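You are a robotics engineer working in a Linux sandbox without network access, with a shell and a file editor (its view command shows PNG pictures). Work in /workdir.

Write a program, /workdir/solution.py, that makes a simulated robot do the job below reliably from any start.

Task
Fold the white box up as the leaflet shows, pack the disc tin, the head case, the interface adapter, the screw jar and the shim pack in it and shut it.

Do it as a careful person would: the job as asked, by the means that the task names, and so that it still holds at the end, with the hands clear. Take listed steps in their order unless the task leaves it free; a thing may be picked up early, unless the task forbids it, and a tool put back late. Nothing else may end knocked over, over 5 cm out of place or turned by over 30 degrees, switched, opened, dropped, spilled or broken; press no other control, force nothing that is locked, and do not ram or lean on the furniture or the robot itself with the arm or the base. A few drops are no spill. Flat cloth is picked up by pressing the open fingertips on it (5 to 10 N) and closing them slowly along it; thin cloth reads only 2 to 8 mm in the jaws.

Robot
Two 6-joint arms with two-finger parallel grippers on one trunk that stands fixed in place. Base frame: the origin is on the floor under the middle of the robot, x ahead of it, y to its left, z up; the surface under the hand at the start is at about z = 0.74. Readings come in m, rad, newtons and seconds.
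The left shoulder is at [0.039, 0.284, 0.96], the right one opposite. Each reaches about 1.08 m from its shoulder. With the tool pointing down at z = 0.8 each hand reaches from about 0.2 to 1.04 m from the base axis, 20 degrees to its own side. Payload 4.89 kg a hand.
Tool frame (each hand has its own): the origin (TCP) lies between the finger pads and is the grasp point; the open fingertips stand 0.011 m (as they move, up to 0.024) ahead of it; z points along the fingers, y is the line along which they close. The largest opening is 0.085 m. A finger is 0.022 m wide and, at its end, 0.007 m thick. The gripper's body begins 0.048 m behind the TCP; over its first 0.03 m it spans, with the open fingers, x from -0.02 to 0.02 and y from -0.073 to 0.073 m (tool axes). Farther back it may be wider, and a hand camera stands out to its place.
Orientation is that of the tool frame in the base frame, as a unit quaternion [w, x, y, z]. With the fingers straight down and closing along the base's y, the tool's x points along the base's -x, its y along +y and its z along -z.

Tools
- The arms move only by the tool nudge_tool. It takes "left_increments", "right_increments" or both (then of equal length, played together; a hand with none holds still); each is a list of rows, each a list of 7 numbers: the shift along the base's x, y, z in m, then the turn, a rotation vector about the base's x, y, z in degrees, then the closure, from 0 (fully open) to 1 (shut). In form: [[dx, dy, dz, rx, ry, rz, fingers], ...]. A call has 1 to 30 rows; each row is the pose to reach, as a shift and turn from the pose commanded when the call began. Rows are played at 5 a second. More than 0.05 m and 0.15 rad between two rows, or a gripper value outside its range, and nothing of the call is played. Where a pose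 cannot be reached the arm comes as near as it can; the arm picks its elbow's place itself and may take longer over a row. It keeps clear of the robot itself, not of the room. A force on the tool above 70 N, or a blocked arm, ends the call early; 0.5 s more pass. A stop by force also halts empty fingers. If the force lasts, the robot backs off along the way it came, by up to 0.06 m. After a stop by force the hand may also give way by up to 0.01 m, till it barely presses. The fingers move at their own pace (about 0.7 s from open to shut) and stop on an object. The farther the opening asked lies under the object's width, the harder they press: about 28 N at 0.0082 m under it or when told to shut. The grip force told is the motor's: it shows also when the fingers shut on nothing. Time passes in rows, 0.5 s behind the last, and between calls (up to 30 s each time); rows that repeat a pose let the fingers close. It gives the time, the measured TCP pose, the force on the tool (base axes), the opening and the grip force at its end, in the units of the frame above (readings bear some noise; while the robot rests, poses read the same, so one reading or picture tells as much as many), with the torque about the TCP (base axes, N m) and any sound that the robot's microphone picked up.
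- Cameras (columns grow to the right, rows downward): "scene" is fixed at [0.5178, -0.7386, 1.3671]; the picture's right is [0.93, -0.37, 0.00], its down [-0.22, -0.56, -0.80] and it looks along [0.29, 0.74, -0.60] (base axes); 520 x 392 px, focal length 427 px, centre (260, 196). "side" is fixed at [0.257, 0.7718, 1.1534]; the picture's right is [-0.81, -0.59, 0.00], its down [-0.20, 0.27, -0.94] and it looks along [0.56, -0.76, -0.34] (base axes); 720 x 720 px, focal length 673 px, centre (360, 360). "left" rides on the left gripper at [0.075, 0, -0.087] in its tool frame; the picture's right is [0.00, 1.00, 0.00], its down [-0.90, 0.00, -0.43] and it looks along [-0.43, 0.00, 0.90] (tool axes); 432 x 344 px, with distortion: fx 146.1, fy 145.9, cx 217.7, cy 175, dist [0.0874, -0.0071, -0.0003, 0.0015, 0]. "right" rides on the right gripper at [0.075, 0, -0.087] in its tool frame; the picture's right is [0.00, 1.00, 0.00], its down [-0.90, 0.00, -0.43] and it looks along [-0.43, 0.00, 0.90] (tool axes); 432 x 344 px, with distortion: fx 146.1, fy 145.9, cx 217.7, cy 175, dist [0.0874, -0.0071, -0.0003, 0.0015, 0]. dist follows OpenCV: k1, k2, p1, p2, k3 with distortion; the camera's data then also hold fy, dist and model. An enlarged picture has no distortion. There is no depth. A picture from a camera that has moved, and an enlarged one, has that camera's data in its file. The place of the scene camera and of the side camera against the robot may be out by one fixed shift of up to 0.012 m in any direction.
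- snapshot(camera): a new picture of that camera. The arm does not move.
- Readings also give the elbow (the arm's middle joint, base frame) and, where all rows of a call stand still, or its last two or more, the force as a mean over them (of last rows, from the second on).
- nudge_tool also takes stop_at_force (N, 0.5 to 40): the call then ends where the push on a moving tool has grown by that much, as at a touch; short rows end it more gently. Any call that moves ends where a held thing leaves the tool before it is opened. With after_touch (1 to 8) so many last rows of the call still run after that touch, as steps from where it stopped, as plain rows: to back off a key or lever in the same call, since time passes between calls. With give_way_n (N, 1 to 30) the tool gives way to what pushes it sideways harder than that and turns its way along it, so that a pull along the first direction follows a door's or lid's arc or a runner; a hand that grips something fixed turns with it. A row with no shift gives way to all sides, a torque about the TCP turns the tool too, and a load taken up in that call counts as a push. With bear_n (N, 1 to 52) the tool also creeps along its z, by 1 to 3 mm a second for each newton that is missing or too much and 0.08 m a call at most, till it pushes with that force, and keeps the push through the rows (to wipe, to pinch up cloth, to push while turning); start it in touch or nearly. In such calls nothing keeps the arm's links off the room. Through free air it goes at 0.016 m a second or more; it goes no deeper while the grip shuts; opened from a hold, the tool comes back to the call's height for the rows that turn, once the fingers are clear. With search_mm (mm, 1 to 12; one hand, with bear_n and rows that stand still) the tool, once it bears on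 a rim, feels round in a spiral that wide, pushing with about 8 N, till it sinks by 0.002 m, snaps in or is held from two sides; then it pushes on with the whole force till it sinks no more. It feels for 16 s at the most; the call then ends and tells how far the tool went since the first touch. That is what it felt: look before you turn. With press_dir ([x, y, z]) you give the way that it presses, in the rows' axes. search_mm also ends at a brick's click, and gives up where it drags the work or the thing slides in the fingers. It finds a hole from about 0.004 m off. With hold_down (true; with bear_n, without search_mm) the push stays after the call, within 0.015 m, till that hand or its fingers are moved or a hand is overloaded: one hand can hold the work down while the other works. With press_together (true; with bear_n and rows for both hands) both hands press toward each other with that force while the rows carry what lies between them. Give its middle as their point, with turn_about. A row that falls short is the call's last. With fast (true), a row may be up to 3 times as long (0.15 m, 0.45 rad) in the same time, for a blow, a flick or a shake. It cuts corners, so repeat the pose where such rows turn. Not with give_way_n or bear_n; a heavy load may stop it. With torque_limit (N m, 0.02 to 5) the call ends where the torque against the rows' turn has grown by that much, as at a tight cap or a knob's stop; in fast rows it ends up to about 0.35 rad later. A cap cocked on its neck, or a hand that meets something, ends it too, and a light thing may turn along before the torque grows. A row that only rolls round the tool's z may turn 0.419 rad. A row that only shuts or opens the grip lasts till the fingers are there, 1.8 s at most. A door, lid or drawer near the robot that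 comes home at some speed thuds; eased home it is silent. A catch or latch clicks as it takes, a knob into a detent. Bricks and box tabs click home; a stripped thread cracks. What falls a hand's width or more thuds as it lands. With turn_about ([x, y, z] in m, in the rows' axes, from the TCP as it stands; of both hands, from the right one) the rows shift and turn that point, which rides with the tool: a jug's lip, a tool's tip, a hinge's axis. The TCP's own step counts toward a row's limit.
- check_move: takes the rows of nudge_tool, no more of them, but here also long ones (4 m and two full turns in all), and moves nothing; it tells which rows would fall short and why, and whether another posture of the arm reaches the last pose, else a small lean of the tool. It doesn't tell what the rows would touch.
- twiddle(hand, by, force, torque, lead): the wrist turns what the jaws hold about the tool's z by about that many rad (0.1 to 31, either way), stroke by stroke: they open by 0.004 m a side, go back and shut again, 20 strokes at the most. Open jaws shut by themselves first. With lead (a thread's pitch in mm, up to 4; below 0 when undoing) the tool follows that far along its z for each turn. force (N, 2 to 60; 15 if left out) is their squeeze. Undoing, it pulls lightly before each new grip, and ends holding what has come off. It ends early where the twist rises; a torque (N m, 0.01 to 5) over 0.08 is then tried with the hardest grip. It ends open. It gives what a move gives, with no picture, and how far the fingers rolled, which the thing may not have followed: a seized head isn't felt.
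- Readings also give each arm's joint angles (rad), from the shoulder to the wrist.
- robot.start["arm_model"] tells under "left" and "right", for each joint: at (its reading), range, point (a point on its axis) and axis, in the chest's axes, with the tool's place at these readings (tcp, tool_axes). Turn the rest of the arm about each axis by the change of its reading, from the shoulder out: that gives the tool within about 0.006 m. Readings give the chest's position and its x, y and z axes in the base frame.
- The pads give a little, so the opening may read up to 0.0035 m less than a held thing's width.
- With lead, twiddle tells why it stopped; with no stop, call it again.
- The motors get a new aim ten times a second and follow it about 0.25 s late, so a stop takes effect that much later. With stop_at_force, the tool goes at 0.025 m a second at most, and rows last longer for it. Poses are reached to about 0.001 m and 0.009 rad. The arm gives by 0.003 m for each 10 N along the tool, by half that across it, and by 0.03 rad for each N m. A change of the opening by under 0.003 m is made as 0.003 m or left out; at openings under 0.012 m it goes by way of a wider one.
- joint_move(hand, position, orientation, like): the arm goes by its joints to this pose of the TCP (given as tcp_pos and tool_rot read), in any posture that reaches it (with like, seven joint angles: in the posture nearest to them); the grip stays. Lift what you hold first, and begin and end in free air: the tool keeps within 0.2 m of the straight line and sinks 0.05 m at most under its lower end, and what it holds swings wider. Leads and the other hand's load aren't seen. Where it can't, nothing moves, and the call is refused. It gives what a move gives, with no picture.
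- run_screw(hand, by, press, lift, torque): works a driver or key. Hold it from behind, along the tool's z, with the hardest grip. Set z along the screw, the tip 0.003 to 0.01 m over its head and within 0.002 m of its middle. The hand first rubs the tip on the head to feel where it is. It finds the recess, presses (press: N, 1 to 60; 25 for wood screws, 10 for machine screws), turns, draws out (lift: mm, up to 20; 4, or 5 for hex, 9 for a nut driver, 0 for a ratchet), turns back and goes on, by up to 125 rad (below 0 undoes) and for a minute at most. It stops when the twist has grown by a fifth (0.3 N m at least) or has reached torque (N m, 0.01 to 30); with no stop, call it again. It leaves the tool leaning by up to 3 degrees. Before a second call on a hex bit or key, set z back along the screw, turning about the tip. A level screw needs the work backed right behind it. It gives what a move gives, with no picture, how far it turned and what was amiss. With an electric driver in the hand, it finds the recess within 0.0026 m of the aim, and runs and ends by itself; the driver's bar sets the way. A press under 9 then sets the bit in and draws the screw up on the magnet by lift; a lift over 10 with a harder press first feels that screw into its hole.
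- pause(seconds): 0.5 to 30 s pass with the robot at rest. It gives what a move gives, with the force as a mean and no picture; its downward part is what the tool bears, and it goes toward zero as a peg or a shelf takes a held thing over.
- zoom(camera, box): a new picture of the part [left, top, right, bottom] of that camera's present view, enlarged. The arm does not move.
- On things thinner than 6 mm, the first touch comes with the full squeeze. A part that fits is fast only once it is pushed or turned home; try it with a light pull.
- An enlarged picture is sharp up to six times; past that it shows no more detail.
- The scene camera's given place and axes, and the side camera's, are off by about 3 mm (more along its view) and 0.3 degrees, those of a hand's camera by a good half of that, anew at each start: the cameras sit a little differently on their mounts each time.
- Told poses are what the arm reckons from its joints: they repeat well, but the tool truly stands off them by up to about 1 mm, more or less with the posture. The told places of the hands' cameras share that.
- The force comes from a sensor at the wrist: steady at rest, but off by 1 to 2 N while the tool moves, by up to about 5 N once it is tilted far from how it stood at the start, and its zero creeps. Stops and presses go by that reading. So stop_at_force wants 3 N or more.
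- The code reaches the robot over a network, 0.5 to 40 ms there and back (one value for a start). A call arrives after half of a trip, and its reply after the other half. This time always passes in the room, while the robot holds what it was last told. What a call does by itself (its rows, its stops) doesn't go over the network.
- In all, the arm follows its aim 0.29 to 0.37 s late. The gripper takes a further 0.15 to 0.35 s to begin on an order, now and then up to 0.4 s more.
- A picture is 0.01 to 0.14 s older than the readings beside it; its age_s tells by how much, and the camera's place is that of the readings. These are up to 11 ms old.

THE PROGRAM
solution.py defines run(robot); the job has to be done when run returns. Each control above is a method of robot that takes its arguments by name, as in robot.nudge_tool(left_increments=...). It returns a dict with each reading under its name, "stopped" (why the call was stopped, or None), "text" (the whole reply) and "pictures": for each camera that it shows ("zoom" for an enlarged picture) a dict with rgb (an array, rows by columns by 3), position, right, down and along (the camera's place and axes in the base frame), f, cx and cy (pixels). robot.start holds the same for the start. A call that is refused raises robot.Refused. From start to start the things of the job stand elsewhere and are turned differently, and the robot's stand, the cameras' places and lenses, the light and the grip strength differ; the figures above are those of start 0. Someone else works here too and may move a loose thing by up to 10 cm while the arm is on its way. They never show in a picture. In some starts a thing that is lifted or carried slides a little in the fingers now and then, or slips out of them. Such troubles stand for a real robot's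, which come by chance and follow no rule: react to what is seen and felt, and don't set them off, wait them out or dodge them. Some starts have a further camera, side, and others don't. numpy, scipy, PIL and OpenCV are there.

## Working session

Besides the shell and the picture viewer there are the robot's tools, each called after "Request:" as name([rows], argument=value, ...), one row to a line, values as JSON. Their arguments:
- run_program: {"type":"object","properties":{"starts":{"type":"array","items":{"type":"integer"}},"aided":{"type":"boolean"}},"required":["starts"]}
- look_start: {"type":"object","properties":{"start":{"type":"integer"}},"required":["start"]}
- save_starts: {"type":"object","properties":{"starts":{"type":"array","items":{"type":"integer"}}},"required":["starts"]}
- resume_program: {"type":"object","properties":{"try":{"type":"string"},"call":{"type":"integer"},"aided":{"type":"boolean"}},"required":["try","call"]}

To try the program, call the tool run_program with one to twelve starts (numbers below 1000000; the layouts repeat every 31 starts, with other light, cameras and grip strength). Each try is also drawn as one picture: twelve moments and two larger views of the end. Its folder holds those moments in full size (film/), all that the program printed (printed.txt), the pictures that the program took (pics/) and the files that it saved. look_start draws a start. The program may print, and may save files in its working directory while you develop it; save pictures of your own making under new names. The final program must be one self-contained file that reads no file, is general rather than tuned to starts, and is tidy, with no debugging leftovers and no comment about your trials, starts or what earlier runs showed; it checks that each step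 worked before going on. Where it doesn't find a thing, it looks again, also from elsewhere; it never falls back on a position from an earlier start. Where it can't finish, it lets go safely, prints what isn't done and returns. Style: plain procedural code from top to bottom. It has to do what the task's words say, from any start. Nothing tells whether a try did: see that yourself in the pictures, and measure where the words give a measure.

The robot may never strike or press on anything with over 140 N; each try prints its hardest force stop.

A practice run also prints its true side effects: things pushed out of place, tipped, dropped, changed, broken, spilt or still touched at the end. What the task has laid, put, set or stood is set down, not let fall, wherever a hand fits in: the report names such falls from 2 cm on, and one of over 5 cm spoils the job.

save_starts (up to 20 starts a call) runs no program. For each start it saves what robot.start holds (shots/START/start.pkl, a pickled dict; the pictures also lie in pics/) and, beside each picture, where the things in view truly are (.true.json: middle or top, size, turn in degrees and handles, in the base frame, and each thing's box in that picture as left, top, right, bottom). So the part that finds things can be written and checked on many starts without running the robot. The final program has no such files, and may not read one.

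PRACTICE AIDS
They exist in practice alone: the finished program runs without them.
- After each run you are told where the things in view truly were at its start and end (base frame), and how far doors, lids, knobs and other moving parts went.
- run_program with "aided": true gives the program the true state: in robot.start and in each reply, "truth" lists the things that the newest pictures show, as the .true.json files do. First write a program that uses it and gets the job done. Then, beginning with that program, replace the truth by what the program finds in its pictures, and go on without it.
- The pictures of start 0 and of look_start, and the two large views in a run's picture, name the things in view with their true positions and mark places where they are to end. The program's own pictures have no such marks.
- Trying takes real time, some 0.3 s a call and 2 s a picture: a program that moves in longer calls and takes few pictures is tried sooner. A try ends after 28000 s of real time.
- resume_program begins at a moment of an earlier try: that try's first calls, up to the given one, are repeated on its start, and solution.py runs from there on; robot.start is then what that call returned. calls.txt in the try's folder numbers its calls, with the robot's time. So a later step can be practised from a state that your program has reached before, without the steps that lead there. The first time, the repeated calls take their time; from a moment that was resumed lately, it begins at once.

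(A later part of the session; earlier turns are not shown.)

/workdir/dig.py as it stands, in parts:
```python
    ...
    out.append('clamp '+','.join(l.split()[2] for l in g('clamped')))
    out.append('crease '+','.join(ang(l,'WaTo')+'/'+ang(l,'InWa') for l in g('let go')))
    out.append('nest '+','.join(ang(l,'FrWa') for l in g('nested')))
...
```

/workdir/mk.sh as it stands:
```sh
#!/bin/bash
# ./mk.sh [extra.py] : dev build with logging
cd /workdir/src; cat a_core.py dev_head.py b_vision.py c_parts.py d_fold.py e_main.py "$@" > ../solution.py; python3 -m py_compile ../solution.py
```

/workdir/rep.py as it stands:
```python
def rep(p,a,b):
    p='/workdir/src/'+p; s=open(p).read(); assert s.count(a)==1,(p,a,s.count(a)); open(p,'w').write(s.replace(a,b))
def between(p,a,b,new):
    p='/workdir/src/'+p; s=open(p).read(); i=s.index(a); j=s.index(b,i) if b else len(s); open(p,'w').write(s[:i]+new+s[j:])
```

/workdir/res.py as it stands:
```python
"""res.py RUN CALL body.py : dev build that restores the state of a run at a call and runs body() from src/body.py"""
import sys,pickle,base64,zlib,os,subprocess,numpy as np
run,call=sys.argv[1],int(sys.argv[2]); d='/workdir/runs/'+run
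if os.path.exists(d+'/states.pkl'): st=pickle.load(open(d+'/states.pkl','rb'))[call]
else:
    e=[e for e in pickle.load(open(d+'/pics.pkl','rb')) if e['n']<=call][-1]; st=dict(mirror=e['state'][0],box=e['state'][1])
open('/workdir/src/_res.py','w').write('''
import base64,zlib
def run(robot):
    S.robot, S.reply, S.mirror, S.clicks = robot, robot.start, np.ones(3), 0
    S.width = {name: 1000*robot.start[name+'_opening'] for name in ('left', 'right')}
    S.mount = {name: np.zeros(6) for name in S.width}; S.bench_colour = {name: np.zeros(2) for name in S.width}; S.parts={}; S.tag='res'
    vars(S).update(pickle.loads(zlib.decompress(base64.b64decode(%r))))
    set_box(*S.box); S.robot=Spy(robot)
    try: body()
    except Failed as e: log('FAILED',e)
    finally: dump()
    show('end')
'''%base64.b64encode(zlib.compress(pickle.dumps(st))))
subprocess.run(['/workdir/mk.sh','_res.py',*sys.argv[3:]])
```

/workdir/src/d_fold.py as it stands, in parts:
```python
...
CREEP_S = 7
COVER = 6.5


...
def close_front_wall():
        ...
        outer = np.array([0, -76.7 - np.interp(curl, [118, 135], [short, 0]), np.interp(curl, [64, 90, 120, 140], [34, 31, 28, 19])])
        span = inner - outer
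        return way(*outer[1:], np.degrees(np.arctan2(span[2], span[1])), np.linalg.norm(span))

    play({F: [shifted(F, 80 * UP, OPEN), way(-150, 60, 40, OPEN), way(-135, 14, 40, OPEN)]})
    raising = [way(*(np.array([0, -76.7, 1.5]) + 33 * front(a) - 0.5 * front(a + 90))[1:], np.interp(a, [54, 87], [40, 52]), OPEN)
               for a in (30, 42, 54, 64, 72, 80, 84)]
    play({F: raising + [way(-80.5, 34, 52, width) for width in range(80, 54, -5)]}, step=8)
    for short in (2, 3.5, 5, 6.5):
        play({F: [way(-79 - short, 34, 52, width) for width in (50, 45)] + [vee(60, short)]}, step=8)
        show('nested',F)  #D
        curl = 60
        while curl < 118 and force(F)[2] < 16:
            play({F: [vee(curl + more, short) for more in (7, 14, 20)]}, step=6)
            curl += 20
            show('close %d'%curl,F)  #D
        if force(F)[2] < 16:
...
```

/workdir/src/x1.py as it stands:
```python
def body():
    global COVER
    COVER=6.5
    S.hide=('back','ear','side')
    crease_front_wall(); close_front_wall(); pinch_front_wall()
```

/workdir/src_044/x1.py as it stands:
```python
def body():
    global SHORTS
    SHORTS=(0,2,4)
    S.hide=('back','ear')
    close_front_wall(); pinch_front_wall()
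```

Request:
resume_program(try="048_start78", call=174, aided=true)

```text
start 78: the program ran to its end; ended at 326 s after 31 calls; force stops 0; side effects: none; picture: runs/050_start78/film.png
truly, at the start (base frame, m): white box middle [0.82, 0.006, 0.741], turned 10.0 degrees; disc tin middle [0.719, 0.375, 0.748], turned 39.0 degrees; white box inside top [0.82, 0.008, 0.743], turned 10.0 degrees; head case middle [0.834, 0.415, 0.749], turned -157.0 degrees; interface adapter middle [0.982, -0.255, 0.748], turned -51.0 degrees; screw jar middle [0.878, -0.317, 0.75], turned -51.0 degrees; shim pack middle [0.731, -0.227, 0.748], turned 157.0 degrees; white box left lid wing middle [0.687, 0.186, 0.741], turned to 0.0 degrees (shut 90.0, open 0.0); white box left back ear middle [0.694, 0.086, 0.741], turned to 0.0 degrees (shut 90.0, open 0.0); white box lid flap middle [0.771, 0.289, 0.741], turned to 0.0 degrees (shut 90.0, open 0.0); white box lid middle [0.787, 0.2, 0.741], turned to 0.0 degrees (shut 90.0, open 0.0); white box back wall middle [0.803, 0.106, 0.741], turned to -0.0 degrees (shut 90.0, open 0.0); white box left side middle [0.711, -0.013, 0.741], turned to 0.0 degrees (shut 90.0, open 0.0); white box right lid wing middle [0.885, 0.22, 0.741], turned to 0.0 degrees (shut 90.0, open 0.0)
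truly, at the end (base frame, m): white box middle [0.688, 0.0, 0.741], turned 1.0 degrees; disc tin middle [0.719, 0.375, 0.748], turned 39.0 degrees; white box inside top [0.688, 0.002, 0.743], turned 1.0 degrees; head case middle [0.834, 0.415, 0.749], turned -157.0 degrees; interface adapter middle [0.982, -0.255, 0.748], turned -51.0 degrees; screw jar middle [0.878, -0.317, 0.75], turned -51.0 degrees; shim pack middle [0.76, -0.339, 0.748], turned -180.0 degrees; white box right back ear middle [0.748, 0.072, 0.766], turned to 94.3 degrees (shut 90.0, open 0.0); white box back wall middle [0.687, 0.101, 0.741], turned to -0.0 degrees (shut 90.0, open 0.0); white box left back ear middle [0.627, 0.069, 0.766], turned to 96.0 degrees (shut 90.0, open 0.0); white box right side middle [0.775, 0.001, 0.766], turned to 88.8 degrees (shut 90.0, open 0.0); white box left side middle [0.601, -0.001, 0.766], turned to 88.9 degrees (shut 90.0, open 0.0); white box wall top middle [0.689, -0.074, 0.79], turned to 81.7 degrees (shut 90.0, open 0.0); white box lid middle [0.686, 0.196, 0.741], turned to 0.0 degrees (shut 90.0, open 0.0); white box inner wall middle [0.689, -0.07, 0.767], turned to 97.3 degrees (shut 90.0, open 0.0); white box front wall middle [0.689, -0.077, 0.766], turned to 89.5 degrees (shut 90.0, open 0.0)
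truly, parts that move: white box left lid wing turns from 90 (shut) to 0 (open) degrees: 0 at the start, 0 to 0 on the way, 0 at the end; white box left back ear turns from 90 (shut) to 0 (open) degrees: 0 at the start, 0 to 96.6 on the way, 96 at the end; white box lid flap turns from 90 (shut) to 0 (open) degrees: 0 at the start, 0 to 0 on the way, 0 at the end; white box lid turns from 90 (shut) to 0 (open) degrees: 0 at the start, -0.1 to 0 on the way, 0 at the end; white box back wall turns from 90 (shut) to 0 (open) degrees: -0 at the start, -0.7 to 2 on the way, -0 at the end; white box left side turns from 90 (shut) to 0 (open) degrees: 0 at the start, 0 to 90 on the way, 88.9 at the end; white box right lid wing turns from 90 (shut) to 0 (open) degrees: 0 at the start, 0 to 0 on the way, 0 at the end; white box right back ear turns from 90 (shut) to 0 (open) degrees: 94.5 at the start, 94.3 to 94.5 on the way, 94.3 at the end
```

```bash
cd /workdir; cat $(ls -d runs/* | tail -1)/log.txt | cut -c1-170
```

```text
[1] fork F[ -86 -165   11] F[0 1 1] w26.7 g0 [686   1   1] t0 
[3] gripped F[ -87 -116   60] F[1 0 2] w2.8 g32 [686   1   1] t0 FrWa 57
[4] covered F[-87 -94  64] F[-1  1  2] w3.1 g31 [686   1   1] t0 FrWa 60,InWa 7,WaTo 43
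[6] gripped F[-87 -87  81] F[1 3 2] w3.1 g30 [686   1   1] t0 FrWa 63,InWa 9,WaTo 37
[8] creased -1.4 F[-87 -92  33] F[ 2 -2  5] w3.1 g31 [687   1   1] t0 FrWa 14,InWa 14,WaTo 121
[9] let go F[-143  -99   60] F[1 1 1] w30.1 g0 [687   1   1] t0 FrWa 33,InWa 6,WaTo 121
[12] nested F[  0 -82  65] F[-1 -3  1] w42.5 g0 [687   1   1] t0 FrWa 87,InWa 6,WaTo 57
[13] close 80 F[  0 -75  62] F[-1 -1  3] w38.7 g1 [687   1   1] t0 FrWa 90,InWa 8,WaTo 73
[14] close 100 F[  0 -72  59] F[-1 -1  6] w33.5 g2 [687   1   1] t0 FrWa 89,InWa 11,WaTo 91
[15] close 120 F[  0 -67  61] F[-6 -2 23] w33.2 g6 [687   1   1] t0 FrWa 89,InWa 22,WaTo 87
[17] nested F[  0 -82  65] F[-1 -3 -2] w43.7 g2 [687   1   1] t0 FrWa 84,InWa 8,WaTo 66
[18] close 80 F[  0 -76  63] F[ 0 -1  3] w39.7 g0 [687   1   1] t0 FrWa 87,InWa 11,WaTo 73
[19] close 100 F[  0 -72  57] F[-1  0  3] w35.3 g0 [687   1   1] t0 FrWa 86,InWa 13,WaTo 94
[20] close 120 F[  0 -68  55] F[-1  0  7] w32.9 g2 [687   1   1] t0 FrWa 87,InWa 28,WaTo 94
  # 21 ['stopped in row 2 (right hand): the held thing left the tool; the commanded pose is now the measured one']
[22] close 129 F[  1 -67  50] F[ 1 -2  2] w31.9 g3 [687   1   1] t0 FrWa 88,InWa 34,WaTo 97
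[23] close 140 F[  0 -64  46] F[ 0 -6  8] w32.9 g6 [687   1   1] t0 FrWa 88,InWa 39,WaTo 98
[24] low F[ -1 -61  26] F[ 0 -2  3] w34.7 g6 B[21 45 28] F[-2  1 25] w0.0 g26 [687   1   1] t0 FrWa 89,InWa 49,WaTo 98
[30] pinched F[  0 -75  33] F[0 1 0] w9.3 g14 [688  -1   1] t0 FrWa 90,InWa 106,WaTo 74
[30] pinch end F[  0 -75  33] F[0 1 0] w9.3 g14 [688  -1   1] t0 FrWa 90,InWa 106,WaTo 74
  # 31 ['heard: click, click']
[31] end [688   0   1] t0 FrWa 90,InWa 97,WaTo 82
```

```bash
cd /workdir; sed -i 's/COVER=6.5/COVER=9.5/' src/x1.py; python3 res.py 048_start57 199 x1.py
```

```text
(no output)
```

Request:
resume_program(try="048_start57", call=199, aided=true)

```text
start 57: the program ran to its end; ended at 376 s after 30 calls; force stops 0; side effects: none; picture: runs/051_start57/film.png
truly, at the start (base frame, m): white box middle [0.816, -0.19, 0.741], turned 25.0 degrees; disc tin middle [0.958, 0.242, 0.748], turned -180.0 degrees; white box inside top [0.816, -0.188, 0.743], turned 25.0 degrees; head case middle [0.734, 0.215, 0.749], turned -101.0 degrees; interface adapter middle [0.801, -0.464, 0.748], turned 138.0 degrees; screw jar middle [1.024, -0.166, 0.75], turned -92.0 degrees; shim pack middle [0.906, -0.434, 0.748], turned 12.0 degrees; white box lid flap middle [0.694, 0.07, 0.741], turned to 0.0 degrees (shut 90.0, open 0.0); white box left lid wing middle [0.641, -0.052, 0.741], turned to 0.0 degrees (shut 90.0, open 0.0); white box left front ear middle [0.76, -0.329, 0.741], turned to -0.0 degrees (shut 90.0, open 0.0); white box lid middle [0.733, -0.012, 0.741], turned to -0.0 degrees (shut 90.0, open 0.0); white box left side middle [0.716, -0.237, 0.741], turned to 0.0 degrees (shut 90.0, open 0.0); white box left back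 ear middle [0.674, -0.146, 0.741], turned to 0.0 degrees (shut 90.0, open 0.0); white box wall top middle [0.871, -0.306, 0.741], turned to -0.0 degrees (shut 90.0, open 0.0); white box front wall middle [0.859, -0.281, 0.741], turned to -0.0 degrees (shut 90.0, open 0.0); white box inner wall middle [0.882, -0.33, 0.741], turned to 0.0 degrees (shut 90.0, open 0.0)
truly, at the end (base frame, m): white box middle [0.69, -0.002, 0.741], turned 1.0 degrees; disc tin middle [0.759, 0.388, 0.748], turned -169.0 degrees; white box inside top [0.69, 0.0, 0.743], turned 1.0 degrees; head case middle [0.847, 0.345, 0.749], turned -90.0 degrees; interface adapter middle [0.801, -0.464, 0.748], turned 138.0 degrees; screw jar middle [0.706, -0.391, 0.75], turned -107.0 degrees; shim pack middle [0.906, -0.434, 0.748], turned 12.0 degrees; white box right back ear middle [0.749, 0.07, 0.766], turned to 93.1 degrees (shut 90.0, open 0.0); white box back wall middle [0.688, 0.099, 0.742], turned to 0.0 degrees (shut 90.0, open 0.0); white box left back ear middle [0.629, 0.068, 0.766], turned to 95.8 degrees (shut 90.0, open 0.0); white box right side middle [0.777, -0.001, 0.766], turned to 89.0 degrees (shut 90.0, open 0.0); white box wall top middle [0.69, -0.076, 0.79], turned to 82.2 degrees (shut 90.0, open 0.0); white box left side middle [0.603, -0.003, 0.766], turned to 88.9 degrees (shut 90.0, open 0.0); white box lid middle [0.687, 0.194, 0.742], turned to -0.0 degrees (shut 90.0, open 0.0); white box front wall middle [0.69, -0.079, 0.766], turned to 89.4 degrees (shut 90.0, open 0.0); white box inner wall middle [0.69, -0.072, 0.767], turned to 96.9 degrees (shut 90.0, open 0.0)
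truly, parts that move: white box lid flap turns from 90 (shut) to 0 (open) degrees: 0 at the start, 0 to 0 on the way, -0 at the end; white box left lid wing turns from 90 (shut) to 0 (open) degrees: 0 at the start, 0 to 0 on the way, 0 at the end; white box left front ear turns from 90 (shut) to 0 (open) degrees: -0 at the start, -4.8 to 145.7 on the way, 89.6 at the end; white box lid turns from 90 (shut) to 0 (open) degrees: -0 at the start, -0.1 to 0.4 on the way, -0 at the end; white box left side turns from 90 (shut) to 0 (open) degrees: 0 at the start, -0.1 to 136.8 on the way, 88.9 at the end; white box left back ear turns from 90 (shut) to 0 (open) degrees: 0 at the start, -4.8 to 164.5 on the way, 95.8 at the end; white box wall top turns from 90 (shut) to 0 (open) degrees: -0 at the start, -0 to 121.5 on the way, 82.2 at the end; white box front wall turns from 90 (shut) to 0 (open) degrees: -0 at the start, -0 to 91.7 on the way, 89.4 at the end
```

```bash
cd /workdir; cat $(ls -d runs/* | tail -1)/log.txt | cut -c1-170; sed -i 's/COVER=9.5/COVER=3/' src/x1.py; python3 res.py 048_start57 199 x1.py
```

```text
[1] fork F[ -86 -165   12] F[ 0 -1  1] w26.8 g0 [688   1   1] t0 
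[3] gripped F[ -87 -117   61] F[2 0 2] w2.9 g23 [688   1   1] t0 FrWa 55
[4] covered F[-87 -93  66] F[4 1 0] w3.1 g23 [688   1   1] t0 FrWa 60,InWa 11,WaTo 39
[6] gripped F[-88 -87  81] F[3 2 0] w3.1 g23 [689   0   1] t0 FrWa 64,InWa 11,WaTo 34
[8] creased -3.0 F[-88 -93  33] F[ 2 -5  4] w3.1 g23 [689   0   1] t0 FrWa 12,InWa 15,WaTo 122
[9] let go F[-143  -99   61] F[2 0 0] w29.9 g0 [689   0   1] t0 FrWa 34,InWa 6,WaTo 122
[12] nested F[  0 -83  65] F[-4 -3  4] w41.6 g1 [689   1   1] t0 FrWa 86,InWa 7,WaTo 58
[13] close 80 F[  0 -75  63] F[-3 -4  8] w38.5 g2 [689   1   1] t0 FrWa 92,InWa 11,WaTo 69
[14] close 100 F[  0 -72  62] F[-4 -3 15] w34.8 g3 [689   1   1] t0 FrWa 91,InWa 15,WaTo 83
[15] close 120 F[  0 -64  64] F[-7  3 35] w38.5 g16 [689   1   1] t0 FrWa 91,InWa 16,WaTo 82
[17] nested F[  0 -83  64] F[-2 -3  2] w43.2 g1 [689   1   1] t0 FrWa 83,InWa 8,WaTo 66
[18] close 80 F[  0 -75  62] F[ 0 -1  3] w40.0 g0 [689   1   1] t0 FrWa 86,InWa 13,WaTo 77
[19] close 100 F[  0 -72  59] F[-1 -2  4] w34.1 g2 [689   1   1] t0 FrWa 86,InWa 15,WaTo 94
[20] close 120 F[  0 -68  56] F[0 0 8] w34.1 g1 [689   1   1] t0 FrWa 87,InWa 26,WaTo 94
[21] close 129 F[  1 -67  48] F[ 0 -2  7] w32.5 g2 [689   1   1] t0 FrWa 88,InWa 41,WaTo 93
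[22] close 140 F[  0 -63  44] F[ 1 -7  8] w33.3 g5 [689   1   1] t0 FrWa 88,InWa 46,WaTo 94
[23] low F[ -1 -62  26] F[ 1 -5  6] w33.3 g5 B[21 46 28] F[-1  1 25] w0.0 g18 [689   1   1] t0 FrWa 89,InWa 51,WaTo 98
[29] pinched F[  0 -76  32] F[ 2 -1  0] w9.1 g14 [690  -1   1] t0 FrWa 90,InWa 107,WaTo 74
[29] pinch end F[  0 -76  32] F[ 2 -1  0] w9.1 g14 [690  -1   1] t0 FrWa 90,InWa 107,WaTo 74
  # 30 ['heard: click, click']
[30] end [690  -2   1] t0 FrWa 89,InWa 97,WaTo 82
```

Request:
resume_program(try="048_start57", call=199, aided=true)

```text
start 57: the program ran to its end; ended at 376 s after 31 calls; force stops 0; side effects: none; picture: runs/052_start57/film.png
truly, at the start (base frame, m): white box middle [0.816, -0.19, 0.741], turned 25.0 degrees; disc tin middle [0.958, 0.242, 0.748], turned -180.0 degrees; white box inside top [0.816, -0.188, 0.743], turned 25.0 degrees; head case middle [0.734, 0.215, 0.749], turned -101.0 degrees; interface adapter middle [0.801, -0.464, 0.748], turned 138.0 degrees; screw jar middle [1.024, -0.166, 0.75], turned -92.0 degrees; shim pack middle [0.906, -0.434, 0.748], turned 12.0 degrees; white box lid flap middle [0.694, 0.07, 0.741], turned to 0.0 degrees (shut 90.0, open 0.0); white box left lid wing middle [0.641, -0.052, 0.741], turned to 0.0 degrees (shut 90.0, open 0.0); white box left front ear middle [0.76, -0.329, 0.741], turned to -0.0 degrees (shut 90.0, open 0.0); white box lid middle [0.733, -0.012, 0.741], turned to -0.0 degrees (shut 90.0, open 0.0); white box left side middle [0.716, -0.237, 0.741], turned to 0.0 degrees (shut 90.0, open 0.0); white box left back ear middle [0.674, -0.146, 0.741], turned to 0.0 degrees (shut 90.0, open 0.0); white box wall top middle [0.871, -0.306,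 0.741], turned to -0.0 degrees (shut 90.0, open 0.0); white box front wall middle [0.859, -0.281, 0.741], turned to -0.0 degrees (shut 90.0, open 0.0); white box inner wall middle [0.882, -0.33, 0.741], turned to 0.0 degrees (shut 90.0, open 0.0)
truly, at the end (base frame, m): white box middle [0.689, -0.003, 0.741], turned 1.0 degrees; disc tin middle [0.759, 0.388, 0.748], turned -169.0 degrees; white box inside top [0.689, -0.001, 0.743], turned 1.0 degrees; head case middle [0.847, 0.345, 0.749], turned -90.0 degrees; interface adapter middle [0.801, -0.464, 0.748], turned 138.0 degrees; screw jar middle [0.706, -0.391, 0.75], turned -107.0 degrees; shim pack middle [0.906, -0.434, 0.748], turned 12.0 degrees; white box right back ear middle [0.748, 0.07, 0.766], turned to 93.1 degrees (shut 90.0, open 0.0); white box back wall middle [0.688, 0.098, 0.742], turned to 0.1 degrees (shut 90.0, open 0.0); white box left back ear middle [0.628, 0.067, 0.766], turned to 95.9 degrees (shut 90.0, open 0.0); white box right side middle [0.776, -0.002, 0.766], turned to 89.0 degrees (shut 90.0, open 0.0); white box wall top middle [0.69, -0.076, 0.79], turned to 83.0 degrees (shut 90.0, open 0.0); white box left side middle [0.602, -0.004, 0.766], turned to 89.2 degrees (shut 90.0, open 0.0); white box lid middle [0.687, 0.194, 0.742], turned to -0.1 degrees (shut 90.0, open 0.0); white box front wall middle [0.69, -0.08, 0.766], turned to 89.4 degrees (shut 90.0, open 0.0); white box inner wall middle [0.69, -0.072, 0.767], turned to 96.1 degrees (shut 90.0, open 0.0)
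truly, parts that move: white box lid flap turns from 90 (shut) to 0 (open) degrees: 0 at the start, 0 to 0 on the way, 0 at the end; white box left lid wing turns from 90 (shut) to 0 (open) degrees: 0 at the start, 0 to 0 on the way, 0 at the end; white box left front ear turns from 90 (shut) to 0 (open) degrees: -0 at the start, -0 to 111 on the way, 89.6 at the end; white box lid turns from 90 (shut) to 0 (open) degrees: -0 at the start, -0.1 to -0 on the way, -0.1 at the end; white box left side turns from 90 (shut) to 0 (open) degrees: 0 at the start, 0 to 90.7 on the way, 89.2 at the end; white box left back ear turns from 90 (shut) to 0 (open) degrees: 0 at the start, 0 to 96.3 on the way, 95.9 at the end; white box wall top turns from 90 (shut) to 0 (open) degrees: -0 at the start, -0 to 129.1 on the way, 83 at the end; white box front wall turns from 90 (shut) to 0 (open) degrees: -0 at the start, -0 to 91.2 on the way, 89.4 at the end
```

```bash
cd /workdir; cat $(ls -d runs/* | tail -1)/log.txt | cut -c1-170
```

```text
[1] fork F[ -86 -165   12] F[1 0 1] w26.8 g0 [688   1   1] t0 
[3] gripped F[ -87 -114   56] F[ 2 -2  1] w3.1 g24 [688   1   1] t0 FrWa 55
[4] covered F[-87 -96  60] F[3 0 2] w3.1 g23 [688   1   1] t0 FrWa 58,InWa 2,WaTo 50
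[6] gripped F[-87 -87  81] F[ 2  1 -1] w3.1 g23 [689   1   1] t0 FrWa 62,InWa 8,WaTo 39
[8] creased -1.1 F[-87 -92  32] F[ 3 -1  3] w2.9 g23 [689   1   0] t0 FrWa 11,InWa 8,WaTo 129
[9] let go F[-143  -99   62] F[2 0 0] w29.9 g0 [688   1   0] t0 FrWa 31,WaTo 129
[12] nested F[  0 -83  64] F[-3 -4  4] w42.4 g1 [689   1   0] t0 FrWa 86,WaTo 65
[13] close 80 F[  0 -75  63] F[ 0 -2  5] w37.7 g1 [689   1   0] t0 FrWa 91,InWa 4,WaTo 77
[14] close 100 F[  0 -72  61] F[-2 -3 12] w34.3 g2 [689   1   0] t0 FrWa 90,InWa 6,WaTo 93
[15] close 120 F[  0 -66  64] F[-7 -3 34] w33.3 g11 [689   1   0] t0 FrWa 90,InWa 13,WaTo 89
[17] nested F[  0 -83  63] F[-2 -4  0] w40.8 g2 [689   1   0] t0 FrWa 85,InWa 3,WaTo 69
[18] close 80 F[  0 -76  63] F[-2 -2  3] w39.5 g1 [689   1   0] t0 FrWa 86,InWa 6,WaTo 80
[19] close 100 F[  0 -72  59] F[0 0 7] w35.1 g4 [689   1   0] t0 FrWa 86,InWa 13,WaTo 95
[20] close 120 F[  0 -68  54] F[ 0 -1  5] w32.0 g1 [689   1   0] t0 FrWa 88,InWa 28,WaTo 98
[21] close 129 F[  0 -67  51] F[ 0 -2  7] w32.5 g1 [689   1   0] t0 FrWa 88,InWa 32,WaTo 98
[22] close 140 F[  0 -63  41] F[ 1 -4  5] w33.3 g3 [689   1   0] t0 FrWa 89,InWa 44,WaTo 98
[23] low F[ -1 -61  26] F[ 2 -2  1] w34.8 g6 B[21 46 28] F[-2  2 25] w0.0 g18 [689   1   0] t0 FrWa 88,InWa 50,WaTo 98
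[29] pinched F[  0 -76  32] F[0 0 0] w18.5 g20 [689  -7   1] t2 FrWa 89,InWa 91,WaTo 78
[30] pinch end F[  0 -76  32] F[1 0 0] w9.1 g23 [689  -2   1] t0 FrWa 90,InWa 108,WaTo 72
  # 31 ['heard: click, click']
[31] end [689  -3   1] t0 FrWa 89,InWa 96,WaTo 83
```

```bash
cd /workdir; cat > /tmp/e.py <<'EOF'
from rep import *
rep('d_fold.py','COVER = 6.5\n','COVER = 5.5\n')
rep('d_fold.py','for short in (2, 3.5, 5, 6.5):','for short in (3.5, 5, 2, 6.5):')
EOF
python3 /tmp/e.py; ./mk.sh; sed -i "s/for l in g('let go')))/for l in g('creased')))/" dig.py
```

```text
(no output)
```

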